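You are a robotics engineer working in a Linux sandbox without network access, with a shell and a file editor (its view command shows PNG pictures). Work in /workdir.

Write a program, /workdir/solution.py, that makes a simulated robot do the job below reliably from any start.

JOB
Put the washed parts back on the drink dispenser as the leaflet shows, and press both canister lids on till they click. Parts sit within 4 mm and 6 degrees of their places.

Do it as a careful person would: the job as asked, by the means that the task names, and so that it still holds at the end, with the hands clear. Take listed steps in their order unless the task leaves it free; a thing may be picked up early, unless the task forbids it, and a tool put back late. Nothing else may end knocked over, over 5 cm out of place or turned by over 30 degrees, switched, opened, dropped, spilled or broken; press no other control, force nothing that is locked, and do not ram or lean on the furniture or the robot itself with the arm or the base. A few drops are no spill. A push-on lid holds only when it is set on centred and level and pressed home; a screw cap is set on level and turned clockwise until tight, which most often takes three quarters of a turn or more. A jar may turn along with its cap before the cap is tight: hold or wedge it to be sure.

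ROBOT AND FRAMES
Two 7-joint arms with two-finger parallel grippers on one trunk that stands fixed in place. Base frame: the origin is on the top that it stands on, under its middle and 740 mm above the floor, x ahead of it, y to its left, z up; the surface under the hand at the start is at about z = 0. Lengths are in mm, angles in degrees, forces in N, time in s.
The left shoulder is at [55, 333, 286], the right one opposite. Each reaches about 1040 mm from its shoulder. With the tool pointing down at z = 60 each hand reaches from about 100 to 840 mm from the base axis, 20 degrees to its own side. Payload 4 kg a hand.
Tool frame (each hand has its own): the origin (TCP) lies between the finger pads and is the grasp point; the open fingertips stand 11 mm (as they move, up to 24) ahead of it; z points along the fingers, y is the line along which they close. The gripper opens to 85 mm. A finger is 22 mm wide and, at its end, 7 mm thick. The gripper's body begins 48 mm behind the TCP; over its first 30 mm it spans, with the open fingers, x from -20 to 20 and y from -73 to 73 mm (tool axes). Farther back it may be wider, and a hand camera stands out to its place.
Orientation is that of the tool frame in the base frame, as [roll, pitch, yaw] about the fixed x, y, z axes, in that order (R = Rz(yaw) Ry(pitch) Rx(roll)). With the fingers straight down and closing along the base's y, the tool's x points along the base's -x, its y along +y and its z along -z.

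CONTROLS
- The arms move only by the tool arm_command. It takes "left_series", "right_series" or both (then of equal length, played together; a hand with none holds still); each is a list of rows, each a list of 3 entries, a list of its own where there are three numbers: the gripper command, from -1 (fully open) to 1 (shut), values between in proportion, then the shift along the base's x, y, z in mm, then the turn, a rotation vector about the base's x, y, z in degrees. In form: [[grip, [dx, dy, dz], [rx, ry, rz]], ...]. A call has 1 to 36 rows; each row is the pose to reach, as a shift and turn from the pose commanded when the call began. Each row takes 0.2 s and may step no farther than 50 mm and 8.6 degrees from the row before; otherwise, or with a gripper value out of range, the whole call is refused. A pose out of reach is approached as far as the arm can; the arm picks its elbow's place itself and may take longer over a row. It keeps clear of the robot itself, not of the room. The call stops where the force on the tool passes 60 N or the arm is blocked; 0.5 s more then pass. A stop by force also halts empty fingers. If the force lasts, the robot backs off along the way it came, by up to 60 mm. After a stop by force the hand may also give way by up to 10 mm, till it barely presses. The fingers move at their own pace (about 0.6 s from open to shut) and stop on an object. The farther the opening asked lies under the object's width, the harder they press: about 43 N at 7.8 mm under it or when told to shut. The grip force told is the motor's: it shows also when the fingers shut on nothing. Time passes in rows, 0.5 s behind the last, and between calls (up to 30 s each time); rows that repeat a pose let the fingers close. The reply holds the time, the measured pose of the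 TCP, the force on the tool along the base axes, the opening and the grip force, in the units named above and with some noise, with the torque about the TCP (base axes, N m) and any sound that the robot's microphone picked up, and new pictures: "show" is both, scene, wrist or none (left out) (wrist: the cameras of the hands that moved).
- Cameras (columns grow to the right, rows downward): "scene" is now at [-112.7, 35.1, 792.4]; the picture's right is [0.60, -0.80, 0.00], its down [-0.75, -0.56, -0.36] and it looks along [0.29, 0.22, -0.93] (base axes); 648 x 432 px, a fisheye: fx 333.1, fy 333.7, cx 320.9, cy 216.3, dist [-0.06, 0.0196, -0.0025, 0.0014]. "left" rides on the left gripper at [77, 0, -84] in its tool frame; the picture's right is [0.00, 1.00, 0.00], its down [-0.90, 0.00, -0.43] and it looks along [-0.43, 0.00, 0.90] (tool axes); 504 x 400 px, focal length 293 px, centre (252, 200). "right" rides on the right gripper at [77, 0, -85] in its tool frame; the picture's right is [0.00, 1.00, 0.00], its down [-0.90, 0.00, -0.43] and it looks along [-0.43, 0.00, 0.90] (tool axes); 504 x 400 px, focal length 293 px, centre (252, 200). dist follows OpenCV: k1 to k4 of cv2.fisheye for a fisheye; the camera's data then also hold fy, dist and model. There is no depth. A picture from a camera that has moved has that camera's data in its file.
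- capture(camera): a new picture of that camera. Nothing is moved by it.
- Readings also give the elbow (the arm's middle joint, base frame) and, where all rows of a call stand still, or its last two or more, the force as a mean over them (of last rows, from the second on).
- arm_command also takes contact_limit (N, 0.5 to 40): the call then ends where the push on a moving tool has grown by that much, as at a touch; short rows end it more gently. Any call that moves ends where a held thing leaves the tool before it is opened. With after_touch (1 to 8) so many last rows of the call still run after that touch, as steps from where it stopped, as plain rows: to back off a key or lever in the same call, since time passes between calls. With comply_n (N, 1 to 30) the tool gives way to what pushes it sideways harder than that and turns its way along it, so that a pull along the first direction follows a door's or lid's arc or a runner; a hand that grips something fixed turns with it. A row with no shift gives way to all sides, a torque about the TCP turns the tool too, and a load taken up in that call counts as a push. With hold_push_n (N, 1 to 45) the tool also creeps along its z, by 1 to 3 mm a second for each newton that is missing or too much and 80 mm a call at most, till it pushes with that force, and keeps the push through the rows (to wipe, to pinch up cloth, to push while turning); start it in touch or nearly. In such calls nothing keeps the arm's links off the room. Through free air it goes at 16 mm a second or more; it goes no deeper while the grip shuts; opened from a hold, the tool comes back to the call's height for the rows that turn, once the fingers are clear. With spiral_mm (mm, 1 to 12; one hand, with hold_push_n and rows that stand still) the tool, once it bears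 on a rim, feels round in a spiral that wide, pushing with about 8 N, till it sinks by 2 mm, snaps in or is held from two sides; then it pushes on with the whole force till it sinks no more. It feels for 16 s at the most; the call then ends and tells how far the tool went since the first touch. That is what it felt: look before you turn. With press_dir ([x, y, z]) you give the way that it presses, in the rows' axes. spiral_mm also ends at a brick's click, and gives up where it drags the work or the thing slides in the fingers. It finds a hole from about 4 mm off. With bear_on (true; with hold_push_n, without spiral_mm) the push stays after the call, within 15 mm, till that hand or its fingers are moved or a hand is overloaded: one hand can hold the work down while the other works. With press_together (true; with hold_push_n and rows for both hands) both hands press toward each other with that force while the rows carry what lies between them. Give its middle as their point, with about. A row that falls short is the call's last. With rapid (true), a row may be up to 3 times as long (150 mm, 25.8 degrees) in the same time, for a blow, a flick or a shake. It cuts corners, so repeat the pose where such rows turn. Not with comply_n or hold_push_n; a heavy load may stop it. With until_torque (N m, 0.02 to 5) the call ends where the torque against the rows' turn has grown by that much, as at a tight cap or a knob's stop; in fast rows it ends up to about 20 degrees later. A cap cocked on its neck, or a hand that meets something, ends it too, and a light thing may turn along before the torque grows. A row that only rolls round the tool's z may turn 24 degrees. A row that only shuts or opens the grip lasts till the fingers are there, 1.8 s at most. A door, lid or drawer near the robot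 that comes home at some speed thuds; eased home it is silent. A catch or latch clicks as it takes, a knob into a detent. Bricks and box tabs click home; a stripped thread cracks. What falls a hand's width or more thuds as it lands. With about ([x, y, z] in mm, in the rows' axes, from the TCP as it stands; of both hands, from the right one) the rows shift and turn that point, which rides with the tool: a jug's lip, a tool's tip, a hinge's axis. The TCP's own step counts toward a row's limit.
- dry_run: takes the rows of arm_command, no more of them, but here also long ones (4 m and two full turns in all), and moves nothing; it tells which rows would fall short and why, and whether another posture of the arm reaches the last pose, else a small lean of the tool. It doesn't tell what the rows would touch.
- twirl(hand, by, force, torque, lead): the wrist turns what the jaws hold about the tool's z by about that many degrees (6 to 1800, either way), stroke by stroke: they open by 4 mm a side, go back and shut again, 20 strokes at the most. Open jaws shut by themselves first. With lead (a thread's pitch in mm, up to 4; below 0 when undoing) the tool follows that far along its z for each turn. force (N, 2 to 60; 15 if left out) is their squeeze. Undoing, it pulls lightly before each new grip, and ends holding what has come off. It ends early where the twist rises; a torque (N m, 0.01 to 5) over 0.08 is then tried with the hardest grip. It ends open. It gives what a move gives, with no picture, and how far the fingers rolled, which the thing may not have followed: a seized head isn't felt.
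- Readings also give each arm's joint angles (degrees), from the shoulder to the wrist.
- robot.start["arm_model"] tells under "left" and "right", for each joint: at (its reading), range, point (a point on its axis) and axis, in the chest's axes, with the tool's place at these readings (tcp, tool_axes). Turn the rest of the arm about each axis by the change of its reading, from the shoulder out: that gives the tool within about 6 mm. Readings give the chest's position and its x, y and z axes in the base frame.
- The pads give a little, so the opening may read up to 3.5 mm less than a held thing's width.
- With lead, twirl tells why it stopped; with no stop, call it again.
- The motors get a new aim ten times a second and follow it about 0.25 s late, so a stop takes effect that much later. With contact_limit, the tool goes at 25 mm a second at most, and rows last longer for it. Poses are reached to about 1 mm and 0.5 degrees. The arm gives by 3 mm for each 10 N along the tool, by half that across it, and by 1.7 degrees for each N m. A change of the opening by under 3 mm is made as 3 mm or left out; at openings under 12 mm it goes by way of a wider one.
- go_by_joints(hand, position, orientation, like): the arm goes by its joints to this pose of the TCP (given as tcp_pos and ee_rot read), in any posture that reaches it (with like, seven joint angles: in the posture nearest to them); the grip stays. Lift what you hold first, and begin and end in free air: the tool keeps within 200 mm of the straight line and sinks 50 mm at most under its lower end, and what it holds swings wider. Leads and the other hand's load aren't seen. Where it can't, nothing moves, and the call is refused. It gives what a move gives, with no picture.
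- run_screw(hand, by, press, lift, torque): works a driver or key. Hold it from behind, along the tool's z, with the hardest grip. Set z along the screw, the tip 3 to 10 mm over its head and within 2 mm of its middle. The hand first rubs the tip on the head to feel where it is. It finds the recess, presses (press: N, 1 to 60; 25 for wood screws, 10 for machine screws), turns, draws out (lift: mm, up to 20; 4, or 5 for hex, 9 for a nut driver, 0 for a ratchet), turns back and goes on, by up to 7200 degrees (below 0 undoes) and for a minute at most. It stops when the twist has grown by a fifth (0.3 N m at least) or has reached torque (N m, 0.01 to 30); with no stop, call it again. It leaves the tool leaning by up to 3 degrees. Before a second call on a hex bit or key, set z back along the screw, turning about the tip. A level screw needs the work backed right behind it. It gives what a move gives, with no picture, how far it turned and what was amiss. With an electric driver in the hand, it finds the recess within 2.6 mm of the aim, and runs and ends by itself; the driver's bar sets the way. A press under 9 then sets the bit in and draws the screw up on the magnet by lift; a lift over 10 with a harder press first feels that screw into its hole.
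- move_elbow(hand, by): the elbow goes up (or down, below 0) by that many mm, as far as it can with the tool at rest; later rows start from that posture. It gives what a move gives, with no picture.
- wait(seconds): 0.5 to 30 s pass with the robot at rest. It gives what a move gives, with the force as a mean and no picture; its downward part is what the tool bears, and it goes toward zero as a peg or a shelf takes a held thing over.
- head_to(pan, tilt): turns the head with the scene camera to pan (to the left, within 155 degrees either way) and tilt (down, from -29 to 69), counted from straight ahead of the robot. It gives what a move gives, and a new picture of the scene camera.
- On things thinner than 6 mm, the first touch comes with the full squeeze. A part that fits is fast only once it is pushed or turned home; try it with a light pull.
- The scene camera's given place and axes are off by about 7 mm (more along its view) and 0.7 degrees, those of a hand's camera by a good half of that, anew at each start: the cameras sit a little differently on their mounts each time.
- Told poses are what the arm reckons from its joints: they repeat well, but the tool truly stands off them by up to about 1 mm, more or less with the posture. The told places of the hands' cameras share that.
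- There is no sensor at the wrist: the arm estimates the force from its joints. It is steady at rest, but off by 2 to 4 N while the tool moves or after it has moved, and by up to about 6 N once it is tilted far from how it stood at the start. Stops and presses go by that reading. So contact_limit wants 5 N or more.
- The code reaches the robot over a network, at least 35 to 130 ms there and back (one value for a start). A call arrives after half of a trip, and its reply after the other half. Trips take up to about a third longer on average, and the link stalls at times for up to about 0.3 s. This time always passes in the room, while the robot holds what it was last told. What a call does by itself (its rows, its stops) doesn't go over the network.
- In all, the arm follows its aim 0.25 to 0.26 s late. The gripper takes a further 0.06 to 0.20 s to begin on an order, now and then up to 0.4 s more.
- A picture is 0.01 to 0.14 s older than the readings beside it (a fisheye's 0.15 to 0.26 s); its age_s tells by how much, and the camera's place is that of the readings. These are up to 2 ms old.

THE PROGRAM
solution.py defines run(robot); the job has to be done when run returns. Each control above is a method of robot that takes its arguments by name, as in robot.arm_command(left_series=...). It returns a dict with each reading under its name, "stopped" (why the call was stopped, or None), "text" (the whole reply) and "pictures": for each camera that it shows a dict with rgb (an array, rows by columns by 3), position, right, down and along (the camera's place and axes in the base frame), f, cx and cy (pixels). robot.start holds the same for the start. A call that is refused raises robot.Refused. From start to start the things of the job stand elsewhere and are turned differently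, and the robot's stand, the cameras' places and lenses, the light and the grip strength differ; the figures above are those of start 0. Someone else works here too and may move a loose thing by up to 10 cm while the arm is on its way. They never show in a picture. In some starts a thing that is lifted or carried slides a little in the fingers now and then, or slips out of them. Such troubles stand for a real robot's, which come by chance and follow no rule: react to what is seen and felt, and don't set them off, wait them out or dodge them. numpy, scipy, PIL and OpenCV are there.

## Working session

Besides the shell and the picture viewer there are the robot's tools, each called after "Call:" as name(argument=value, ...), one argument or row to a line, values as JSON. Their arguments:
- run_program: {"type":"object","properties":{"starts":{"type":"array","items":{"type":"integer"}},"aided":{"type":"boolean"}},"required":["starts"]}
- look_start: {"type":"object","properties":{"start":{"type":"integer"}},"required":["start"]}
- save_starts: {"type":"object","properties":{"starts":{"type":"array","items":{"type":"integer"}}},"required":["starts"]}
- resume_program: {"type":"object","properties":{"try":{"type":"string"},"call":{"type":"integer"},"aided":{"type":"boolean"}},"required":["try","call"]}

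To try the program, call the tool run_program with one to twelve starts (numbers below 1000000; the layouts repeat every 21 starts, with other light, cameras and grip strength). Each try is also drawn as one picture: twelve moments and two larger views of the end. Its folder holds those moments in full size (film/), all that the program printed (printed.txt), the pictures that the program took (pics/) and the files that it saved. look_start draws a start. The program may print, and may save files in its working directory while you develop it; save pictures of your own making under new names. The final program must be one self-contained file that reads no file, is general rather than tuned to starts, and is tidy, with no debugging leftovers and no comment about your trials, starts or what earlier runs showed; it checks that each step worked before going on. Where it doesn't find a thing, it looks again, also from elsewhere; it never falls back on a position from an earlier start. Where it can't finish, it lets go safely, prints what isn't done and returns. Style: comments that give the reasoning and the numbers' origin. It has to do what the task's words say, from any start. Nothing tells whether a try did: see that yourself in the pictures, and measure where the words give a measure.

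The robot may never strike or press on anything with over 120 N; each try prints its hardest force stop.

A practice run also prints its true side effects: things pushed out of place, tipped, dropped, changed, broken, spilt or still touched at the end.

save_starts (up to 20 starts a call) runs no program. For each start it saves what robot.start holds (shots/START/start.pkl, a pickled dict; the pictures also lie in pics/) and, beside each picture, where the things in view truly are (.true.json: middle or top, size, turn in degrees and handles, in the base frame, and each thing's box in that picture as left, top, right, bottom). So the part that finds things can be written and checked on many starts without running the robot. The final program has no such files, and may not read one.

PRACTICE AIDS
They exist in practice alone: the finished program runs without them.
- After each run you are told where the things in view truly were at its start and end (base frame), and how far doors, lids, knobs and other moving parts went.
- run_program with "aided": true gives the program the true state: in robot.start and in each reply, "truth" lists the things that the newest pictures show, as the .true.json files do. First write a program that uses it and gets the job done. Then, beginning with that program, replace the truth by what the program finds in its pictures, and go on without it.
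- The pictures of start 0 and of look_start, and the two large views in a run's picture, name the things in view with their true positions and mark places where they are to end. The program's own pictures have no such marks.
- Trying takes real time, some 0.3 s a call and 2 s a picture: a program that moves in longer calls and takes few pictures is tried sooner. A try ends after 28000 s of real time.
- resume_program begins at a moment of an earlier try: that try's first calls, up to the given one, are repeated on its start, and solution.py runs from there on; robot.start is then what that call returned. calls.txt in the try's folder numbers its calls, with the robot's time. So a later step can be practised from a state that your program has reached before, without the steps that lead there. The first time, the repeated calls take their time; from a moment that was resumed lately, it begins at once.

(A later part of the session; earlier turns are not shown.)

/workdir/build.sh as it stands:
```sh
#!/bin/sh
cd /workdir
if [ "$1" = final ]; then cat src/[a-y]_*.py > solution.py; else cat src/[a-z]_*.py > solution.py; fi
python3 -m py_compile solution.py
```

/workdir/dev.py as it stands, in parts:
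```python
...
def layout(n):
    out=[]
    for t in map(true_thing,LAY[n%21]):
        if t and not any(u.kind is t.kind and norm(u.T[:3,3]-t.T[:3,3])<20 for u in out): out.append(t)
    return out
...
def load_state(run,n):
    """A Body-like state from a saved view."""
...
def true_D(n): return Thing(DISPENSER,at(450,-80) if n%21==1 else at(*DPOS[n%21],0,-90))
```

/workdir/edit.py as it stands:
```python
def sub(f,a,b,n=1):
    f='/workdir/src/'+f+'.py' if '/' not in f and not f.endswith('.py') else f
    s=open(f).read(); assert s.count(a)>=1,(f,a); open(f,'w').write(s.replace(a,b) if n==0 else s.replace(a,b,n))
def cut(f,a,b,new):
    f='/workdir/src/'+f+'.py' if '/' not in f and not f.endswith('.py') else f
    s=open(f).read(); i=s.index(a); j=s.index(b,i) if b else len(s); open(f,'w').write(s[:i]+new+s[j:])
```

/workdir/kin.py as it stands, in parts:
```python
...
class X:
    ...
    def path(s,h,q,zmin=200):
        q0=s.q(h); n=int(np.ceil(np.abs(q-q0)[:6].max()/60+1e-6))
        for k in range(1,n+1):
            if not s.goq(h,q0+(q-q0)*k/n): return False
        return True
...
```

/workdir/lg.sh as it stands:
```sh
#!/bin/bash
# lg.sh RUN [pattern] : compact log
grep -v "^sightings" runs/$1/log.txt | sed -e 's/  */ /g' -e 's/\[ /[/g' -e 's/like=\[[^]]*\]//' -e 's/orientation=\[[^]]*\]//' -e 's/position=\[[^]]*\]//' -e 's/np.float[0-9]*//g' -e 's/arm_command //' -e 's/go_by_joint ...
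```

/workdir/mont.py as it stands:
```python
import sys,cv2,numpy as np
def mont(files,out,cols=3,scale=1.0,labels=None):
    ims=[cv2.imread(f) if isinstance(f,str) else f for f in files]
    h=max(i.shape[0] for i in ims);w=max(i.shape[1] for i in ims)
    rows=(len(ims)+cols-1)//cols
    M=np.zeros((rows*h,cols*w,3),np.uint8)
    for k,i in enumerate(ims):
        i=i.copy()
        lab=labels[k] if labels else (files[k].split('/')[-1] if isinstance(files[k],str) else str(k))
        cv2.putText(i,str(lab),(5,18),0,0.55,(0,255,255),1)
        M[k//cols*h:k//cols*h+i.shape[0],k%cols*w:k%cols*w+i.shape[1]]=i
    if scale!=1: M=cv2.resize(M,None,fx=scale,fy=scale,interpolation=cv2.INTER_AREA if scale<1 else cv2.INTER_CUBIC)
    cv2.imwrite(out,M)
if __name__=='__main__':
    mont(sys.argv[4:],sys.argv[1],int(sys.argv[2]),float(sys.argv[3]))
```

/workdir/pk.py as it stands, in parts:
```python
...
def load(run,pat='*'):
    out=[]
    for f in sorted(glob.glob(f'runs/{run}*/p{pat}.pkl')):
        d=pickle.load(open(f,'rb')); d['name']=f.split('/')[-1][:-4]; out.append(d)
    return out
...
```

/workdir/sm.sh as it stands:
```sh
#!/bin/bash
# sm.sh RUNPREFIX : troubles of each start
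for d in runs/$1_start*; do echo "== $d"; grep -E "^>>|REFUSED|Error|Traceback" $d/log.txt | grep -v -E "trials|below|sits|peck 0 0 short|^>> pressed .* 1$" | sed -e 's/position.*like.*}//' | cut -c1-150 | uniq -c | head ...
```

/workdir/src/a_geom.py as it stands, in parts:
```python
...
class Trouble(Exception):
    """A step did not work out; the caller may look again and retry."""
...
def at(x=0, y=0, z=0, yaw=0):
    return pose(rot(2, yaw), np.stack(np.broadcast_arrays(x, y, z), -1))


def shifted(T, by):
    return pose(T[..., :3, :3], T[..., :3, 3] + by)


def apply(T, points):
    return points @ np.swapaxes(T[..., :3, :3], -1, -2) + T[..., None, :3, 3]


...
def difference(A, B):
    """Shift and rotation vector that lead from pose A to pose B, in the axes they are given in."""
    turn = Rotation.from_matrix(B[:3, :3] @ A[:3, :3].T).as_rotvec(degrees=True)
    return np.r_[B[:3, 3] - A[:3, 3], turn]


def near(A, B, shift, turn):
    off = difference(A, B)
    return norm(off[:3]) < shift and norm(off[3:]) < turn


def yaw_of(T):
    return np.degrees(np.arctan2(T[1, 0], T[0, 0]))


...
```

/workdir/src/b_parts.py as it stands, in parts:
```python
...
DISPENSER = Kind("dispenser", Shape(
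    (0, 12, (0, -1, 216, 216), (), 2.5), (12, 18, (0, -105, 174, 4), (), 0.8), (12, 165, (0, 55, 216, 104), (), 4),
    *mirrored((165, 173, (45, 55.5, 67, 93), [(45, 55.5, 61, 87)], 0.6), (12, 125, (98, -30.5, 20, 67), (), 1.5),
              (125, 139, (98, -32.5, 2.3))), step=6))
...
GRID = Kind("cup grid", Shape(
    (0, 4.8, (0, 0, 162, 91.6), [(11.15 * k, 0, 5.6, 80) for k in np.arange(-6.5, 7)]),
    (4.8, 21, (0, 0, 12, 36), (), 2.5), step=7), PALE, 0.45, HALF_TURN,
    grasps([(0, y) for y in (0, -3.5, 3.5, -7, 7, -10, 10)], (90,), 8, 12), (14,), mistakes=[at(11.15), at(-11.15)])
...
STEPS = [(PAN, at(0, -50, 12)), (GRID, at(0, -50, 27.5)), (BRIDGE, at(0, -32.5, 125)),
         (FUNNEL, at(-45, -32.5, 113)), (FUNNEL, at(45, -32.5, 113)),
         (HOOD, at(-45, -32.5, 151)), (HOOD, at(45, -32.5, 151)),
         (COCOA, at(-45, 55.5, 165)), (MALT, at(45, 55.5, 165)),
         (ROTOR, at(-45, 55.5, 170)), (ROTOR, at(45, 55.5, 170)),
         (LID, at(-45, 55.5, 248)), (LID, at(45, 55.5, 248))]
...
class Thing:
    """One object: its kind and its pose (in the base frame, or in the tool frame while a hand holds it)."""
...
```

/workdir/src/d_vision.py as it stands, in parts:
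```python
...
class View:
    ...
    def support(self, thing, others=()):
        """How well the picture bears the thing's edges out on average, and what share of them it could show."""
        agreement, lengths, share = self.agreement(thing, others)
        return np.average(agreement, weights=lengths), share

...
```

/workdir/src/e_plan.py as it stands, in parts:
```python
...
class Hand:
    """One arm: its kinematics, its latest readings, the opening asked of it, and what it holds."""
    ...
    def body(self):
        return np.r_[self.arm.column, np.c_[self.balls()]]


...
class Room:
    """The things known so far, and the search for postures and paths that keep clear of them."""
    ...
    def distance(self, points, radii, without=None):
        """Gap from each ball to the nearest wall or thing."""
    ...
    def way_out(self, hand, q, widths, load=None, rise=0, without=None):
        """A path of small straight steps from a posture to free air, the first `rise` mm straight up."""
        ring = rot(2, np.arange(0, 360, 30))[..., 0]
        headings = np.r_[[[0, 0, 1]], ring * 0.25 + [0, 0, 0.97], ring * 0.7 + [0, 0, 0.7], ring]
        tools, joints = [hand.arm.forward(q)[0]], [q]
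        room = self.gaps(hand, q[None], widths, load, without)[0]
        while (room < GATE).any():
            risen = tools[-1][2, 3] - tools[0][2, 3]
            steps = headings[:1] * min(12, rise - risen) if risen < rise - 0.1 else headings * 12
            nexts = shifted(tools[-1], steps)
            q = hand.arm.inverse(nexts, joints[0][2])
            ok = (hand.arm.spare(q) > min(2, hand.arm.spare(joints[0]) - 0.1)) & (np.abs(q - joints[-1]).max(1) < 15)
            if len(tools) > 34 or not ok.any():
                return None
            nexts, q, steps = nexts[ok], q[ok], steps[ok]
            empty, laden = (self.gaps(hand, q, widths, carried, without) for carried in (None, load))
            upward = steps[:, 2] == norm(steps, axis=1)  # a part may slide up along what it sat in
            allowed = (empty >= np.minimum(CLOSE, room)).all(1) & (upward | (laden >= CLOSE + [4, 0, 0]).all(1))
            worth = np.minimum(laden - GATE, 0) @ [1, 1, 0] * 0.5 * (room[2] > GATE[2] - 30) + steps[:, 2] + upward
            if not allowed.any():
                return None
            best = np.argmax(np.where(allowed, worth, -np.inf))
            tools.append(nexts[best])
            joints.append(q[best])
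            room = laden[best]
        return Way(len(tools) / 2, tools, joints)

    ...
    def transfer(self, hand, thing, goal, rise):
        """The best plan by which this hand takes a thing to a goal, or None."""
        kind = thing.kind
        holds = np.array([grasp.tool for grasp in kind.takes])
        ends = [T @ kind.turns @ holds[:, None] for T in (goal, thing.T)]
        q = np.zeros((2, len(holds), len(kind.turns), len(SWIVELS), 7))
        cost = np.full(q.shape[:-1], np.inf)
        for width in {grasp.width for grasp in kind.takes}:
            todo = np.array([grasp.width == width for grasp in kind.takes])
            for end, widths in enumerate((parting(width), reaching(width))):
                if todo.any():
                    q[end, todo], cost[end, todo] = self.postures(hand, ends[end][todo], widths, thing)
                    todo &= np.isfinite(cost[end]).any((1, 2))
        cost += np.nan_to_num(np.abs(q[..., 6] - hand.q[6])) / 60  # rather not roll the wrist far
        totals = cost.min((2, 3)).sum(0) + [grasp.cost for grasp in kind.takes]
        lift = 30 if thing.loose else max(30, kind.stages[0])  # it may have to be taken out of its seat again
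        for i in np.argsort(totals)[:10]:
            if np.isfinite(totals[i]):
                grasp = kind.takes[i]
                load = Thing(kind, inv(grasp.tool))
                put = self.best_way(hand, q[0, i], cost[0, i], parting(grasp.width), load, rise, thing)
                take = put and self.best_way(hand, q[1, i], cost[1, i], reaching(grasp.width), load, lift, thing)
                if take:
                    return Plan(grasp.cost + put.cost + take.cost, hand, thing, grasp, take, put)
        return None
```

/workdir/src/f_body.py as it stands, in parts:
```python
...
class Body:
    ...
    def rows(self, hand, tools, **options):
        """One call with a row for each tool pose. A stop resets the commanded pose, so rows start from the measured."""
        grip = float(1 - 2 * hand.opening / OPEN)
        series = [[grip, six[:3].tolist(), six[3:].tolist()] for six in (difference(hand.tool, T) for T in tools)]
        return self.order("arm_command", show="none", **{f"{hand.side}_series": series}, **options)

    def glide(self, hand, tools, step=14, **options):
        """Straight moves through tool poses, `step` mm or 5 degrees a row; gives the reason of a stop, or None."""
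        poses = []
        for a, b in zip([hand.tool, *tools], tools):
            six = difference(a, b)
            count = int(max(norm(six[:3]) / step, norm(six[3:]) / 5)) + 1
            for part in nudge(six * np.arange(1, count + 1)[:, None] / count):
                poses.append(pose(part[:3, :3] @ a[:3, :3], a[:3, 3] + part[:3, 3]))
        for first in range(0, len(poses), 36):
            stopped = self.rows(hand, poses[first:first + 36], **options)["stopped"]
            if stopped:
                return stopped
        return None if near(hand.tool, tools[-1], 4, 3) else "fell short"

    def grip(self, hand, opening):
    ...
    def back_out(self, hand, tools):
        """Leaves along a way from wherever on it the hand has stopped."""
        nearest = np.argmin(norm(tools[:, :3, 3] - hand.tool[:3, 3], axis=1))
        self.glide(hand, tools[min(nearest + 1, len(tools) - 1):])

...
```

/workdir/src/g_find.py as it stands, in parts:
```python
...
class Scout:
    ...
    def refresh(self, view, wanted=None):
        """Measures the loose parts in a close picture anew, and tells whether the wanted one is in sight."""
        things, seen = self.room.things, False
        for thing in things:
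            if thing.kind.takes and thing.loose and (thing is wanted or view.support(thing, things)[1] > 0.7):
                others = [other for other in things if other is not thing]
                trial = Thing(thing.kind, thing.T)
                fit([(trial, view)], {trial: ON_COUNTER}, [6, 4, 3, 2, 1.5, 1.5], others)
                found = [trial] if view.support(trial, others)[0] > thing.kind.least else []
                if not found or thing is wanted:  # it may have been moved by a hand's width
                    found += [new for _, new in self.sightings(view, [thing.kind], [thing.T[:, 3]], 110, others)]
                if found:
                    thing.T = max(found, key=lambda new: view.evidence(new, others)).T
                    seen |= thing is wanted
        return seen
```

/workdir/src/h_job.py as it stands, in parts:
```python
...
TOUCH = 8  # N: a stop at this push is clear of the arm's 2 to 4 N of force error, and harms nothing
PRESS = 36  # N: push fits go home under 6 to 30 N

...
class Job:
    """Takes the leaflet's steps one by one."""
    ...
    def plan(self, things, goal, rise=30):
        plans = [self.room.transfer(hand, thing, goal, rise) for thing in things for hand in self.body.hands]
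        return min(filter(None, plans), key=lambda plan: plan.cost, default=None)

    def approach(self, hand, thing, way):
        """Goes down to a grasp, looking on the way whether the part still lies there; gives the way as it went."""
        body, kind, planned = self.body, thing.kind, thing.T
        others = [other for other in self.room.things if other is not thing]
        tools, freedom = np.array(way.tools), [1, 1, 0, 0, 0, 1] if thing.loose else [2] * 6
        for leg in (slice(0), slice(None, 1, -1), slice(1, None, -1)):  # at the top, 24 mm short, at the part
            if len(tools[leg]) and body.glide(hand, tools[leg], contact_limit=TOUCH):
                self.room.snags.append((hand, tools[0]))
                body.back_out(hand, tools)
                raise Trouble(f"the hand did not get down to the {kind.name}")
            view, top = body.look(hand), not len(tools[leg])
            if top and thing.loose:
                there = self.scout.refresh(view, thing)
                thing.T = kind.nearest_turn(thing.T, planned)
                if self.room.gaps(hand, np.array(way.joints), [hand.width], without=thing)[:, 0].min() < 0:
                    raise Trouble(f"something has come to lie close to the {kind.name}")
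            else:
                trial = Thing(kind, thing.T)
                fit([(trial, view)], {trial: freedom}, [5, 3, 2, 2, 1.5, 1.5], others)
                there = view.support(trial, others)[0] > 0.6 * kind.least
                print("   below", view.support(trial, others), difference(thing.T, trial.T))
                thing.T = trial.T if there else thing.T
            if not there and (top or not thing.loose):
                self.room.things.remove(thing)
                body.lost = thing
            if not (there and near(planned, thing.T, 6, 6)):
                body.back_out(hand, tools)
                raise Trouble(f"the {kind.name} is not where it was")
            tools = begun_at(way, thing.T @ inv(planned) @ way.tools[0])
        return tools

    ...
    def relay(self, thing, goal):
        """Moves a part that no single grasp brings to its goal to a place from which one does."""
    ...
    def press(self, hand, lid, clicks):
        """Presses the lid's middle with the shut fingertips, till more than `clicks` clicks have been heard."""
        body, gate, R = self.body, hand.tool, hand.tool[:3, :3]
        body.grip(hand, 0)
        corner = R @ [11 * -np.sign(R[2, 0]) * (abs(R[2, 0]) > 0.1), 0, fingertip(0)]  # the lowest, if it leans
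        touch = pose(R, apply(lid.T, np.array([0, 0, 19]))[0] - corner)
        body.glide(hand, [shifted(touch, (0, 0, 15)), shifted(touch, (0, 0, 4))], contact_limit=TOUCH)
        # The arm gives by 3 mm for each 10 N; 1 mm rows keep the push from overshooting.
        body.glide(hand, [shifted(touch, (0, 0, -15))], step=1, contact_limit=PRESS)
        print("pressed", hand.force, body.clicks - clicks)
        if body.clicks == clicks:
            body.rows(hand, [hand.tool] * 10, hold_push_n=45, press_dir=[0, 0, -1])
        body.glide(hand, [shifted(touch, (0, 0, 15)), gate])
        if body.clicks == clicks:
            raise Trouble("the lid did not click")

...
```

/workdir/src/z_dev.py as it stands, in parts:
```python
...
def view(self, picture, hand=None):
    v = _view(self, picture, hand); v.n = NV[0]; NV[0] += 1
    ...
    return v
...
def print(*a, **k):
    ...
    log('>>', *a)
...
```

```bash
cd /workdir; ./lg.sh 022_start28 "view|refresh|PLAN|not where" | sed -n '8,30p' | cut -c1-200; cat /tmp/t28.py; ./lg.sh 022_start37 "below|not where|PLAN.*grid" | head -16 | cut -c1-200
```

```text
 view 7 right [240.4 191.3 407.7]
 view 8 left [229.7 756.3 392.9]
 view 9 left [-85.5 590.6 468.2]
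 view 10 right [307.4 53.1 482.4]
 view 11 left [155.6 783. 393.6]
PLAN 1.1s ('left', 'drip pan', 44, [-5.4, -49.7, 34.7], [0.41, 0.0, -0.91], [22.5, 36.2, 0. , 132.2, -12.1, 35.3, -6. ], [-74.8, 40. , 0. , 112.3, -7.9, 51.2, -9. ])
 view 12 left [168.8 707. 268. ]
preview ('dispenser', [-0.8, 0.1, -0. , 0.1])
 view 13 left [323.8 213. 190. ]
refresh 0.3s True drip pan [214.3 173.3 -0. ] [0.57, 0.69] ([0.3, 0.3, -0. , 0.7], 0)
 view 14 left [324.3 215.9 99.6]
 view 15 left [325.3 214.7 75.3]
 view 16 left [169.3 707.1 267.4]
 view 17 left [167.7 706.3 207.7]
 view 18 left [167.5 706.7 100.2]
 view 19 left [168.2 707. 99.8]
 view 20 left [168.4 706.5 87.5]
 view 21 left [168.4 705.8 265.2]
PLAN 0.5s ('left', 'cup grid', 48, [-0. , -10. , 32.6], [0.0, 0.74, -0.67], [57.7, 50.7, 0. , 135.1, 38.2, 43.3, -4.8], [-107. , 45.4, 0. , 137.8, -76. , 47.1, 4.3])
 view 22 left [223.3 201.4 142.2]
refresh 0.2s False cup grid [226.5 320.6 0. ] [0.09, 0.52] ([-1.5, 1.6, 0. , 0.5], 0)
>> the cup grid is not where it was
 view 23 right [306.4 52.7 482.8]
import sys; sys.path.insert(0,'/workdir')
from dev import *
# overlay of the true pose of a kind: t28 KINDNAME run:view ...
ims=[]
for a in sys.argv[2:]:
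    run,n=a.split(':'); v=load_view(run,int(n)); th=[true_thing(t) for t in v.truth if t['name'].endswith(sys.argv[1])]
    others=[t for t in v.things if t.kind is not th[0].kind]
    for t in th: print(a,v.support(t,others),v.evidence(t,others))
    ims.append(draw(v,v.rgb,th,2,others))
cv2.imwrite('v/a.png',np.hstack(ims) if len(ims)<3 else np.vstack([np.hstack(ims[:2]),np.hstack(ims[2:4])]))
>> below ((0.4840464624539517), (0.5766016713091922)) [0.2 0.1 -0. -0. -0. -0.1]
>> below ((0.3696122774585173), (0.5498721227621484)) [0. 0.1 -0. 0. 0. 0. ]
PLAN 0.5s ('left', 'cup grid', 37, [-0. , -5.5, 34.9], [0.0, 0.41, -0.91], [-41.8, 34.9, 0. , 140.4, -46. , 27. , -8.2], [-76.3, 32.4, 0. , 128.1, -61.2, 26.9, -46.1])
>> below ((0.33809648174991414), (0.9807383627608347)) [-0.4 -0.5 0. 0. -0. -0.2]
>> below ((0.2639987659330699), (0.8741935483870967)) [-0.3 -1.2 0. -0. 0. -0.2]
>> the cup grid is not where it was
PLAN 0.8s ('left', 'cup grid', 37, [-0. , -5.5, 34.9], [0.0, 0.41, -0.91], [-41.4, 34.9, 0. , 140.5, -46.1, 27. , -8.1], [-76.3, 32.4, 0. , 128.1, -61.2, 26.9, -46.1])
>> below ((0.3507407220299046), (0.985553772070626)) [-0.3 -0.5 0. 0. 0. -0.4]
>> below ((0.25828613064771494), (0.8725490196078431)) [-0.4 -0.7 0. -0. 0. -0.2]
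>> the cup grid is not where it was
PLAN 0.9s ('left', 'cup grid', 37, [-0. , -5.5, 34.9], [0.0, 0.41, -0.91], [-41.3, 34.9, 0. , 140.4, -45.8, 27. , -8.3], [-76.5, 32.4, 0. , 128.1, -61.3, 26.8, -46.1])
>> below ((0.31805879235475293), (0.9871589085072231)) [-0.1 -0.9 0. 0. -0. -0.1]
>> below ((0.25824209438136153), (0.8741935483870967)) [-0.2 -0.2 0. 0. 0. -0.1]
>> the cup grid is not where it was
PLAN 0.9s ('left', 'cup grid', 37, [-0. , -5.5, 34.9], [0.0, 0.41, -0.91], [-41.3, 34.9, 0. , 140.5, -46.4, 26.9, -8.1], [-76.5, 32.4, 0. , 128. , -61.2, 26.8, -46.2])
>> below ((0.36406936921436894), (0.9807383627608347)) [-0.4 -0.4 0. 0. -0. -0.1]
```

```bash
cd /workdir; python3 /tmp/t28.py "cup grid" 022_start28:22; ./lg.sh 022_start37 "below|view" | grep -B1 "below ((0.2[56]" | head -4 | cut -c1-100
```

```text
022_start28:22 (np.float64(0.4032301212427349), np.float64(0.5104)) 846.1593108738903
 view 22 left [262.2 481.9 82.8]
>> below ((0.2639987659330699), (0.8741935483870967)) [-0.3 -1.2 0. -0. 0. -0.2]
--
 view 26 left [264.2 482.3 81.5]
```

View /workdir/v/a.png

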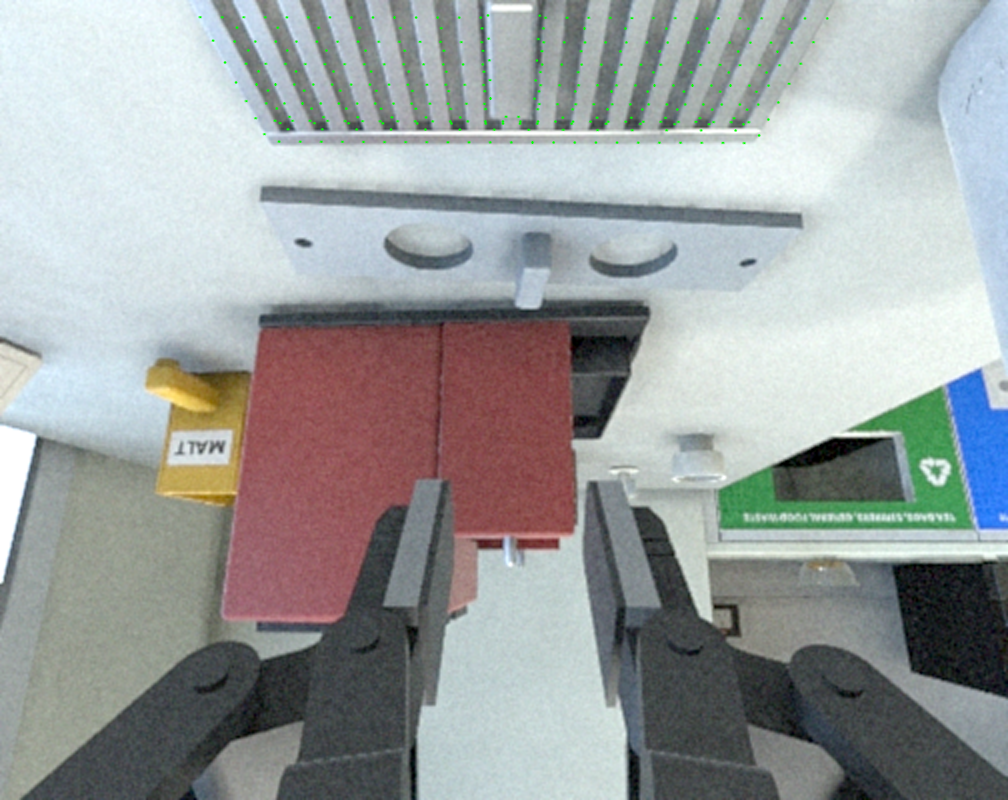

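```bash
cd /workdir; cat > /tmp/e1.py <<'EOF'
import sys; sys.path.insert(0,'/workdir')
from edit import *
cut('h_job','        body.glide(hand, [shifted(touch, (0, 0, 15)), shifted(touch, (0, 0, 4))]','        if body.clicks == clicks:\n            raise Trouble("the lid','''        body.glide(hand, [shifted(touch, (0, 0, 15)), shifted(touch, (0, 0, 1))], contact_limit=TOUCH)
        for force in PRESSES:
            body.rows(hand, [hand.tool] * 12, hold_push_n=force, press_dir=[0, 0, -1])
            print("pressed", hand.force, body.clicks - clicks)
            if body.clicks > clicks:
                break
        body.rows(hand, [shifted(hand.tool, (0, 0, z)) for z in (20, 35)])  # the arm gave by up to 14 mm
        body.glide(hand, [gate])
''')
sub('h_job','PRESS = 36  # N: push fits go home under 6 to 30 N','PRESSES = (32, 45)  # N: push fits go home under 6 to 30 N; 45 is the most that the arm will hold')
sub('f_body','''        return None if near(hand.tool, tools[-1], 4, 3) else "fell short"
''','''        arrived, rest = near(hand.tool, tools[-1], 4, 3), difference(hand.tool, tools[-1])[:3]
        if norm(rest) > 2:  # something bears the hand: ease off, so that it does not press on
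            self.rows(hand, [shifted(hand.tool, -np.clip(rest, -25, 25))])
        return None if arrived else "fell short"
''')
sub('e_plan','''            steps = headings[:1] * min(12, rise - risen) if risen < rise - 0.1 else headings * 12
''','''            steep = headings[:13] if risen < 30 else headings  # till the fingers are past what they were round
            steps = headings[:1] * min(12, rise - risen) if risen < rise - 0.1 else steep * 12
''')
sub('e_plan','lift = 30 if thing.loose else','lift = 0 if thing.loose else')
sub('g_find','''                found = [trial] if view.support(trial, others)[0] > thing.kind.least else []
''','''                least = thing.kind.least * (0.7 if thing is wanted else 1)  # it may show only in part
                found = [trial] if view.support(trial, others)[0] > least else []
''')
sub('h_job','''                there = self.scout.refresh(view, thing)
''','''                there = self.scout.refresh(view, thing) or view.support(thing, others)[1] < 0.3  # or out of view
''')
sub('h_job','''            if not there and (top or not thing.loose):
                self.room.things.remove(thing)
                body.lost = thing
''','''            if not there:
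                self.room.snags.append((hand, tools[0]))  # if the view was at fault, another grasp gives another
                if top or not thing.loose:
                    self.lose(thing)
''')
sub('h_job','''            body.back_out(hand, tools)
            raise Trouble(f"the fingers did not close''','''            body.back_out(hand, tools)
            self.room.snags.append((hand, tools[0]))
            self.lose(thing)
            raise Trouble(f"the fingers did not close''')
sub('h_job','''    def approach(self, hand, thing, way):''','''    def lose(self, thing):
        self.room.things.remove(thing)
        self.body.lost = thing

    def approach(self, hand, thing, way):''')
EOF
python3 /tmp/e1.py; ./build.sh
cat > /tmp/t33.py <<'EOF'
__import__('sys').path.insert(0,'/workdir')
from dev import *
from multiprocessing import Pool
# stress: the wanted part is moved by up to 10 cm; is there a plan?
class J(Job):
    def __init__(s,room,H): s.room=room; s.body=type('B',(),dict(hands=H))
    def take(s,plan): s.first=plan
    def deliver(s,h,way,goal): s.place=goal(); return s.first.thing
def one(n):
    rng=np.random.default_rng(n+int(sys.argv[2]))
    st=pickle.load(open(f'shots/{n}/start.pkl','rb')); H=[Hand(st,s) for s in ('left','right')]; H[0].other,H[1].other=H[1],H[0]
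    room=Room(); room.things=[t for t in layout(n) if t.kind is not DISPENSER]+[true_D(n)]; room.floor=0
    room.dispenser=room.things[-1]; out=f'{n}: '; t0=time.time(); job=J(room,H); cnt=0; rel=0
    for kind,seat in STEPS:
        c=[t for t in room.things if t.kind is kind and t.seat is None]; goal=room.dispenser.T@seat
        if not c: t=Thing(kind,goal); t.seat=seat; room.things.append(t); continue
        t=c[0]; T0=t.T
        for rep in range(3):
            for _ in range(50):
                a=rng.uniform(0,2*np.pi); r=rng.uniform(50,100)
                t.T=shifted(T0@at(yaw=rng.uniform(-15,15)),(r*np.cos(a),r*np.sin(a),0))
                P=apply(t.T,t.shape.hull)
                if room.distance(P,0,t).min()>8 and norm(P[:,None,:2]-[(0,0),(55,333),(55,-333)],axis=2).min()>65: break
            else: continue
            cnt+=1
            p=job.plan([t],goal,kind.stages[0])
            if not p:
                t1=time.time(); T1=t.T; rel+=1
                try: job.relay(t,goal)
                except Trouble as e:
                    out+=f' FAIL {kind.name} {T1[:2,3]} {yaw_of(T1):.0f} gap {room.distance(P,0,t).min():.0f} ({time.time()-t1:.0f}s);'
                    pickle.dump((n,[(u.kind.name,T1 if u is t else u.T,u.seat,u is t) for u in room.things],seat),open(f'/tmp/fail_{n}_{cnt}.pkl','wb'))
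        t.T=goal; t.seat=seat
    return out+f' {cnt} tried, {rel} relays, {time.time()-t0:.0f}s'
with Pool(2) as p:
    for o in p.imap(one,eval(sys.argv[1])): print(o,flush=True)
EOF
rm -f /tmp/fail_*; timeout 560 python3 /tmp/t33.py "list(range(21))" 0
```

```text
0:  39 tried, 0 relays, 18s
1:  FAIL drip pan [999.4  24.1] 91 gap 40 (35s); 39 tried, 3 relays, 77s
2:  39 tried, 0 relays, 17s
3:  39 tried, 1 relays, 14s
4:  39 tried, 2 relays, 25s
5:  39 tried, 0 relays, 16s
6:  39 tried, 0 relays, 18s
7:  33 tried, 3 relays, 18s
8:  39 tried, 1 relays, 16s
9:  39 tried, 0 relays, 18s
10:  39 tried, 0 relays, 20s
11:  FAIL powder rotor [ 527.9 1150.2] 105 gap 40 (52s); 33 tried, 4 relays, 71s
12:  39 tried, 0 relays, 14s
13:  39 tried, 0 relays, 16s
14:  36 tried, 0 relays, 15s
15:  FAIL canister lid [94.7 28.8] 2 gap 40 (116s); 39 tried, 2 relays, 136s
16:  39 tried, 2 relays, 18s
17:  39 tried, 0 relays, 17s
18:  36 tried, 0 relays, 15s
19:  36 tried, 3 relays, 27s
20:  39 tried, 0 relays, 19s
```

```bash
cd /workdir; cat > /tmp/t34.py <<'EOF'
import sys; sys.path.insert(0,'/workdir')
from dev import *
run='022_start34'; n=int(sorted(glob.glob(f'runs/{run}/v*.pkl'))[-1][-7:-4])
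b=load_state(run,n); room=b.room
room.things=[t for t in room.things if t.kind is not GRID]; g=Thing(GRID,at(154,37,0,4)); room.things.append(g)
j=Job.__new__(Job); j.body=b; j.room=room
p=j.plan([g],room.dispenser.T@STEPS[1][1],14); print(p and (p.hand.side,p.cost,p.take.joints[0],np.array(p.take.tools)[:,:3,3]))
EOF
python3 /tmp/t34.py
```

```text
None
```

Call:
run_program(
  starts=[28,34,22,25,26,27,29,30],
  aided=true,
)

```text
start 28: the program ran to its end; ended at 808 s after 412 calls; force stops 0; side effects: none; picture: runs/024_start28/film.png
truly, at the start (base frame, mm): drip pan middle [214.0, 173.0, 12.0], turned -6.0 degrees; cup grid middle [228.0, 319.0, 11.0], turned -3.0 degrees; bowl bridge middle [224.0, 430.0, 13.0], turned 172.0 degrees; mixing funnel middle [503.0, 861.0, 23.0], turned -43.0 degrees; cocoa canister middle [233.0, 941.0, 45.0], turned 153.0 degrees; powder rotor middle [236.0, 1082.0, 37.0], turned 56.0 degrees; mixing funnel middle [52.0, 832.0, 23.0], turned -100.0 degrees; malt canister middle [461.0, 612.0, 45.0], turned 3.0 degrees; powder rotor middle [101.0, 1031.0, 37.0], turned -128.0 degrees; canister lid middle [412.0, 166.0, 10.0], turned -91.0 degrees; canister lid middle [153.0, 31.0, 10.0], turned -100.0 degrees; tiffin lid middle [315.0, -48.0, 10.0], turned -90.0 degrees; drink dispenser middle [270.0, 600.0, 87.0], turned -90.0 degrees; medium tiffin tin middle [213.0, -145.0, 24.0], turned -90.0 degrees; tiffin handle middle [308.0, -215.0, 21.0], turned -90.0 degrees
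truly, at the end (base frame, mm): drip pan middle [219.0, 598.0, 24.0], turned 90.0 degrees; cup grid middle [219.0, 599.0, 38.0], turned -90.0 degrees; bowl bridge middle [237.0, 600.0, 138.0], turned -90.0 degrees; mixing funnel middle [237.0, 556.0, 136.0], turned -27.0 degrees; steam hood middle [237.0, 646.0, 161.0], turned 40.0 degrees; cocoa canister middle [299.0, 646.0, 210.0], turned -90.0 degrees; mixing funnel middle [237.0, 646.0, 136.0], turned -115.0 degrees; steam hood middle [238.0, 556.0, 161.0], turned -77.0 degrees; malt canister middle [299.0, 556.0, 210.0], turned -90.0 degrees; canister lid middle [326.0, 556.0, 258.0], turned 90.0 degrees; canister lid middle [326.0, 646.0, 258.0], turned 90.0 degrees; tiffin lid middle [315.0, -48.0, 10.0], turned -90.0 degrees; drink dispenser middle [270.0, 600.0, 87.0], turned -90.0 degrees; leaflet middle [654.0, 349.0, 133.0], turned -90.0 degrees; tiffin handle middle [308.0, -215.0, 21.0], turned -90.0 degrees; medium tiffin tin middle [213.0, -145.0, 24.0], turned -90.0 degrees

start 34: the program ran to its end; ended at 676 s after 361 calls; force stops 0; side effects: none; picture: runs/024_start34/film.png
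truly, at the start (base frame, mm): drip pan middle [217.0, -55.0, 12.0], turned -2.0 degrees; cup grid middle [232.0, 67.0, 11.0], turned 4.0 degrees; bowl bridge middle [295.0, 172.0, 13.0], turned -3.0 degrees; mixing funnel middle [270.0, 816.0, 23.0], turned 86.0 degrees; steam hood middle [21.0, 540.0, 10.0], turned 158.0 degrees; cocoa canister middle [284.0, 545.0, 45.0], turned -94.0 degrees; powder rotor middle [516.0, 427.0, 37.0], turned -175.0 degrees; mixing funnel middle [367.0, 786.0, 23.0], turned -174.0 degrees; steam hood middle [56.0, 757.0, 10.0], turned -179.0 degrees; malt canister middle [456.0, 715.0, 45.0], turned -171.0 degrees; powder rotor middle [314.0, 682.0, 37.0], turned -74.0 degrees; canister lid middle [354.0, -168.0, 10.0], turned -7.0 degrees; canister lid middle [197.0, -231.0, 10.0], turned -150.0 degrees; leaflet middle [591.0, 50.0, 133.0], turned -103.0 degrees; drink dispenser middle [270.0, 350.0, 87.0], turned -90.0 degrees
truly, at the end (base frame, mm): drip pan middle [219.0, 349.0, 24.0], turned 90.0 degrees; cup grid middle [220.0, 348.0, 38.0], turned 90.0 degrees; bowl bridge middle [237.0, 350.0, 138.0], turned 90.0 degrees; mixing funnel middle [238.0, 395.0, 136.0], turned 56.0 degrees; steam hood middle [239.0, 304.0, 161.0], turned 98.0 degrees; cocoa canister middle [299.0, 395.0, 210.0], turned -90.0 degrees; mixing funnel middle [238.0, 305.0, 136.0], turned 95.0 degrees; steam hood middle [238.0, 395.0, 161.0], turned 106.0 degrees; malt canister middle [299.0, 305.0, 210.0], turned -90.0 degrees; canister lid middle [326.0, 305.0, 258.0], turned 90.0 degrees; canister lid middle [326.0, 395.0, 258.0], turned -90.0 degrees; drink dispenser middle [270.0, 350.0, 87.0], turned -90.0 degrees; leaflet middle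 [591.0, 50.0, 133.0], turned -103.0 degrees; leaflet middle [562.0, -700.0, 133.0], turned -90.0 degrees

start 22: the program ran to its end; ended at 542 s after 195 calls; force stops 0; side effects: none; picture: runs/024_start22/film.png
truly, at the start (base frame, mm): drip pan middle [913.0, 9.0, 12.0], turned 90.0 degrees; cup grid middle [725.0, -53.0, 11.0], turned 80.0 degrees; bowl bridge middle [605.0, -88.0, 13.0], turned 92.0 degrees; mixing funnel middle [162.0, 182.0, 23.0], turned 87.0 degrees; steam hood middle [113.0, -173.0, 10.0], turned 179.0 degrees; cocoa canister middle [280.0, -77.0, 45.0], turned -4.0 degrees; powder rotor middle [127.0, -71.0, 37.0], turned -85.0 degrees; mixing funnel middle [364.0, 126.0, 23.0], turned 106.0 degrees; steam hood middle [219.0, -318.0, 10.0], turned 150.0 degrees; malt canister middle [187.0, 37.0, 45.0], turned -179.0 degrees; powder rotor middle [-108.0, -225.0, 37.0], turned -166.0 degrees; canister lid middle [658.0, -339.0, 10.0], turned -90.0 degrees; canister lid middle [804.0, -216.0, 10.0], turned 36.0 degrees; drink dispenser middle [450.0, -80.0, 87.0], turned 0.0 degrees
truly, at the end (base frame, mm): drip pan middle [673.0, 115.0, 12.0], turned 102.0 degrees; cup grid middle [726.0, -56.0, 11.0], turned 79.0 degrees; bowl bridge middle [605.0, -88.0, 13.0], turned 92.0 degrees; mixing funnel middle [162.0, 182.0, 23.0], turned 87.0 degrees; steam hood middle [113.0, -173.0, 10.0], turned 179.0 degrees; cocoa canister middle [280.0, -77.0, 45.0], turned -4.0 degrees; powder rotor middle [127.0, -71.0, 37.0], turned -85.0 degrees; mixing funnel middle [364.0, 126.0, 23.0], turned 106.0 degrees; steam hood middle [219.0, -318.0, 10.0], turned 150.0 degrees; malt canister middle [187.0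, 37.0, 45.0], turned -179.0 degrees; powder rotor middle [-108.0, -225.0, 37.0], turned -166.0 degrees; canister lid middle [658.0, -339.0, 10.0], turned -90.0 degrees; canister lid middle [804.0, -216.0, 10.0], turned 36.0 degrees; drink dispenser middle [450.0, -80.0, 87.0], turned 0.0 degrees; leaflet middle [775.0, 295.0, 133.0], turned -16.0 degrees

start 25: the program ran to its end; ended at 879 s after 457 calls; force stops 0; side effects: none; picture: runs/024_start25/film.png
truly, at the start (base frame, mm): drip pan middle [250.0, 208.0, 12.0], turned 5.0 degrees; cup grid middle [298.0, 337.0, 11.0], turned -4.0 degrees; bowl bridge middle [259.0, 442.0, 13.0], turned -4.0 degrees; steam hood middle [509.0, 914.0, 10.0], turned 147.0 degrees; cocoa canister middle [63.0, 835.0, 45.0], turned -156.0 degrees; steam hood middle [485.0, 706.0, 10.0], turned 41.0 degrees; malt canister middle [37.0, 620.0, 45.0], turned 30.0 degrees; powder rotor middle [124.0, 1123.0, 37.0], turned 156.0 degrees; canister lid middle [234.0, 89.0, 10.0], turned -93.0 degrees; canister lid middle [183.0, -26.0, 10.0], turned -80.0 degrees; leaflet middle [516.0, 374.0, 133.0], turned -91.0 degrees; tiffin lid middle [315.0, -48.0, 10.0], turned -90.0 degrees
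truly, at the end (base frame, mm): cup grid middle [220.0, 602.0, 38.0], turned 90.0 degrees; bowl bridge middle [238.0, 600.0, 138.0], turned 90.0 degrees; cocoa canister middle [297.0, 646.0, 210.0], turned -90.0 degrees; mixing funnel middle [238.0, 646.0, 136.0], turned -117.0 degrees; steam hood middle [238.0, 645.0, 161.0], turned 116.0 degrees; malt canister middle [299.0, 556.0, 210.0], turned -90.0 degrees; canister lid middle [324.0, 646.0, 258.0], turned 89.0 degrees; canister lid middle [326.0, 556.0, 258.0], turned -90.0 degrees; leaflet middle [516.0, 374.0, 133.0], turned -91.0 degrees; drink dispenser middle [270.0, 600.0, 87.0], turned -90.0 degrees

start 26: the program ran to its end; ended at 586 s after 331 calls; force stops 0; side effects: none; picture: runs/024_start26/film.png
truly, at the start (base frame, mm): drip pan middle [298.0, -50.0, 12.0], turned 0.0 degrees; cup grid middle [186.0, 75.0, 11.0], turned -9.0 degrees; bowl bridge middle [325.0, 190.0, 13.0], turned -1.0 degrees; mixing funnel middle [68.0, 753.0, 23.0], turned 140.0 degrees; cocoa canister middle [321.0, 522.0, 45.0], turned 91.0 degrees; powder rotor middle [395.0, 606.0, 37.0], turned -152.0 degrees; mixing funnel middle [510.0, 597.0, 23.0], turned -165.0 degrees; malt canister middle [233.0, 614.0, 45.0], turned -95.0 degrees; powder rotor middle [393.0, 711.0, 37.0], turned 171.0 degrees; canister lid middle [464.0, 63.0, 10.0], turned -125.0 degrees; canister lid middle [245.0, -184.0, 10.0], turned -132.0 degrees; drink dispenser middle [320.0, 350.0, 87.0], turned -90.0 degrees
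truly, at the end (base frame, mm): drip pan middle [269.0, 350.0, 24.0], turned 90.0 degrees; cup grid middle [269.0, 351.0, 38.0], turned 90.0 degrees; bowl bridge middle [287.0, 350.0, 138.0], turned 90.0 degrees; mixing funnel middle [287.0, 306.0, 136.0], turned 65.0 degrees; steam hood middle [287.0, 306.0, 161.0], turned 68.0 degrees; cocoa canister middle [349.0, 394.0, 210.0], turned -90.0 degrees; mixing funnel middle [287.0, 396.0, 136.0], turned -166.0 degrees; steam hood middle [287.0, 396.0, 161.0], turned -3.0 degrees; malt canister middle [349.0, 306.0, 210.0], turned -90.0 degrees; canister lid middle [376.0, 306.0, 258.0], turned -90.0 degrees; canister lid middle [376.0, 395.0, 259.0], turned -90.0 degrees; drink dispenser middle [320.0, 350.0, 87.0], turned -90.0 degrees; leaflet middle [687.0, 69.0, 133.0], turned -96.0 degrees

start 27: the program ran to its end; ended at 729 s after 500 calls; force stops 0; side effects: none; picture: runs/024_start27/film.png
truly, at the start (base frame, mm): drip pan middle [182.0, -30.0, 12.0], turned 8.0 degrees; cup grid middle [141.0, 139.0, 11.0], turned -138.0 degrees; bowl bridge middle [439.0, 23.0, 13.0], turned -85.0 degrees; mixing funnel middle [546.0, 670.0, 23.0], turned -69.0 degrees; steam hood middle [292.0, 683.0, 10.0], turned -44.0 degrees; cocoa canister middle [381.0, 554.0, 45.0], turned -80.0 degrees; powder rotor middle [550.0, 852.0, 37.0], turned -128.0 degrees; mixing funnel middle [280.0, 867.0, 23.0], turned 123.0 degrees; steam hood middle [232.0, 554.0, 10.0], turned 161.0 degrees; malt canister middle [127.0, 802.0, 45.0], turned -96.0 degrees; powder rotor middle [437.0, 743.0, 37.0], turned 80.0 degrees; canister lid middle [366.0, -174.0, 10.0], turned 113.0 degrees; canister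 lid middle [78.0, -208.0, 10.0], turned 86.0 degrees; drink dispenser middle [320.0, 350.0, 87.0], turned -90.0 degrees
truly, at the end (base frame, mm): drip pan middle [268.0, 350.0, 24.0], turned -90.0 degrees; cup grid middle [269.0, 352.0, 38.0], turned 90.0 degrees; bowl bridge middle [286.0, 350.0, 138.0], turned -90.0 degrees; mixing funnel middle [286.0, 395.0, 136.0], turned -70.0 degrees; steam hood middle [287.0, 396.0, 161.0], turned -163.0 degrees; cocoa canister middle [349.0, 394.0, 210.0], turned -90.0 degrees; powder rotor middle [550.0, 852.0, 37.0], turned -128.0 degrees; mixing funnel middle [287.0, 306.0, 136.0], turned 79.0 degrees; steam hood middle [287.0, 305.0, 161.0], turned 130.0 degrees; malt canister middle [127.0, 802.0, 45.0], turned -96.0 degrees; powder rotor middle [437.0, 743.0, 37.0], turned 80.0 degrees; canister lid middle [366.0, -174.0, 10.0], turned 113.0 degrees; canister lid middle [78.0, -208.0, 10.0], turned 86.0 degrees; drink dispenser middle [320.0, 350.0, 87.0], turned -90.0 degrees; leaflet middle [649.0, 12.0, 133.0], turned -98.0 degrees

start 29: the program ran to its end; ended at 811 s after 441 calls; force stops 0; side effects: none; picture: runs/024_start29/film.png
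truly, at the start (base frame, mm): drip pan middle [298.0, 250.0, 12.0], turned 0.0 degrees; cup grid middle [360.0, 383.0, 11.0], turned -6.0 degrees; bowl bridge middle [324.0, 492.0, 13.0], turned 1.0 degrees; steam hood middle [107.0, 896.0, 10.0], turned 173.0 degrees; cocoa canister middle [573.0, 916.0, 45.0], turned 57.0 degrees; powder rotor middle [275.0, 829.0, 37.0], turned 104.0 degrees; mixing funnel middle [285.0, 1037.0, 23.0], turned -146.0 degrees; steam hood middle [379.0, 1170.0, 10.0], turned 64.0 degrees; malt canister middle [343.0, 911.0, 45.0], turned -83.0 degrees; powder rotor middle [84.0, 744.0, 37.0], turned -108.0 degrees; canister lid middle [456.0, 208.0, 10.0], turned -147.0 degrees; canister lid middle [231.0, 111.0, 10.0], turned 143.0 degrees; tiffin lid middle [365.0, 2.0, 10.0], turned -90.0 degrees; medium tiffin tin middle [263.0, -95.0, 24.0], turned -90.0 degrees; tiffin handle middle [358.0, -165.0, 21.0], turned -90.0 degrees; drink dispenser middle [320.0, 650.0, 87.0], turned -90.0 degrees
truly, at the end (base frame, mm): drip pan middle [269.0, 651.0, 24.0], turned 90.0 degrees; cup grid middle [270.0, 652.0, 38.0], turned 89.0 degrees; bowl bridge middle [287.0, 650.0, 138.0], turned -90.0 degrees; mixing funnel middle [287.0, 695.0, 136.0], turned -57.0 degrees; steam hood middle [287.0, 695.0, 161.0], turned 142.0 degrees; cocoa canister middle [348.0, 695.0, 210.0], turned -90.0 degrees; malt canister middle [350.0, 605.0, 210.0], turned -90.0 degrees; canister lid middle [375.0, 695.0, 258.0], turned -90.0 degrees; canister lid middle [377.0, 605.0, 258.0], turned -90.0 degrees; leaflet middle [649.0, 302.0, 133.0], turned -92.0 degrees; drink dispenser middle [320.0, 650.0, 87.0], turned -90.0 degrees; tiffin lid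 middle [365.0, 2.0, 10.0], turned -90.0 degrees; tiffin handle middle [358.0, -165.0, 21.0], turned -90.0 degrees; medium tiffin tin middle [263.0, -95.0, 24.0], turned -90.0 degrees; deep tiffin tin middle [263.0, -232.0, 28.0], turned -90.0 degrees

start 30: the program ran to its end; ended at 655 s after 349 calls; force stops 0; side effects: none; picture: runs/024_start30/film.png
truly, at the start (base frame, mm): drip pan middle [258.0, -70.0, 12.0], turned 14.0 degrees; cup grid middle [232.0, 71.0, 11.0], turned 1.0 degrees; bowl bridge middle [343.0, 193.0, 13.0], turned -2.0 degrees; mixing funnel middle [310.0, 744.0, 23.0], turned 163.0 degrees; steam hood middle [495.0, 546.0, 10.0], turned 155.0 degrees; cocoa canister middle [263.0, 512.0, 45.0], turned -95.0 degrees; powder rotor middle [232.0, 873.0, 37.0], turned 156.0 degrees; mixing funnel middle [85.0, 609.0, 23.0], turned -123.0 degrees; steam hood middle [202.0, 787.0, 10.0], turned 132.0 degrees; malt canister middle [289.0, 605.0, 45.0], turned -98.0 degrees; powder rotor middle [582.0, 568.0, 37.0], turned 62.0 degrees; canister lid middle [436.0, -39.0, 10.0], turned -87.0 degrees; canister lid middle [422.0, -146.0, 10.0], turned 82.0 degrees; drink dispenser middle [320.0, 350.0, 87.0], turned -90.0 degrees; leaflet middle [630.0, -10.0, 133.0], turned -85.0 degrees
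truly, at the end (base frame, mm): drip pan middle [269.0, 351.0, 24.0], turned 90.0 degrees; cup grid middle [269.0, 353.0, 38.0], turned 90.0 degrees; bowl bridge middle [287.0, 350.0, 138.0], turned 90.0 degrees; mixing funnel middle [288.0, 395.0, 136.0], turned 132.0 degrees; steam hood middle [289.0, 395.0, 161.0], turned 139.0 degrees; cocoa canister middle [350.0, 396.0, 210.0], turned -90.0 degrees; mixing funnel middle [288.0, 304.0, 136.0], turned 102.0 degrees; steam hood middle [288.0, 304.0, 161.0], turned 42.0 degrees; malt canister middle [349.0, 304.0, 210.0], turned -90.0 degrees; canister lid middle [377.0, 396.0, 258.0], turned -90.0 degrees; canister lid middle [376.0, 304.0, 258.0], turned 91.0 degrees; drink dispenser middle [320.0, 350.0, 87.0], turned -90.0 degrees; leaflet middle [630.0, -10.0, 133.0], turned -85.0 degrees
```

```bash
cd /workdir; ./sm.sh 024 22
```

```text
== runs/024_start22
      1 >> the drip pan slipped out
      8 >> the hand did not get down to the drip pan
      1 >> the drip pan is not where it was
      2 >> the hand did not get down to the drip pan
      1 >> Not done: drip pan, cup grid, bowl bridge, mixing funnel, mixing funnel, steam hood, steam hood, cocoa canister, malt canister, powder rotor, powde
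== runs/024_start25
      2 >> the drip pan is not where it was
      1   REFUSED go_by_joints {'hand': 'right', ' it found no way there; nothing moved
      1 >> the cocoa canister slipped out
      1 >> the powder rotor is not where it was
      1 >> All parts are in place.
== runs/024_start26
      1 >> All parts are in place.
== runs/024_start27
      1 >> bowl bridge peck 1.5 0 short [ 0.3 -1.4 11.9  0.6 -0.   0.2]
      1 >> bowl bridge peck -1.5 0 short [-0.4  2.2 15.4  0.2  0.2  0.1]
      1 >> bowl bridge peck 0 1.5 short [ 2.3 -0.7  2.2  0.1 -0.2  0.7]
      1 >> the bowl bridge does not sit in its place
      1 >> bowl bridge peck 1.5 0 short [-1.6 -1.6 15.   0.1 -0.1 -0.2]
      1 >> bowl bridge peck -1.5 0 short [ 0.2  1.  13.8 -0.2  0.3 -0.7]
      1 >> bowl bridge peck 0 1.5 short [0.8 0.6 1.4 0.2 0.2 0.1]
      1 >> steam hood peck 1.5 0 short [-0.4 -1.8  1.3 -0.1  0.  -0.1]
     12 >> the cocoa canister does not sit in its place
      1 >> Not done: cocoa canister, malt canister, powder rotor, powder rotor, canister lid, canister lid
== runs/024_start28
      2 >> the cocoa canister slipped out
      1 >> All parts are in place.
== runs/024_start29
      1   REFUSED go_by_joints {'hand': 'left', ' it found no way there; nothing moved
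      1 >> the powder rotor slipped out
      2 >> the canister lid slipped out
      1 >> the canister lid does not sit in its place
      1 >> the canister lid slipped out
      1 >> All parts are in place.
== runs/024_start30
      1 >> the bowl bridge slipped out
      1 >> All parts are in place.
== runs/024_start34
      2 >> the canister lid is not where it was
      1 >> All parts are in place.
```

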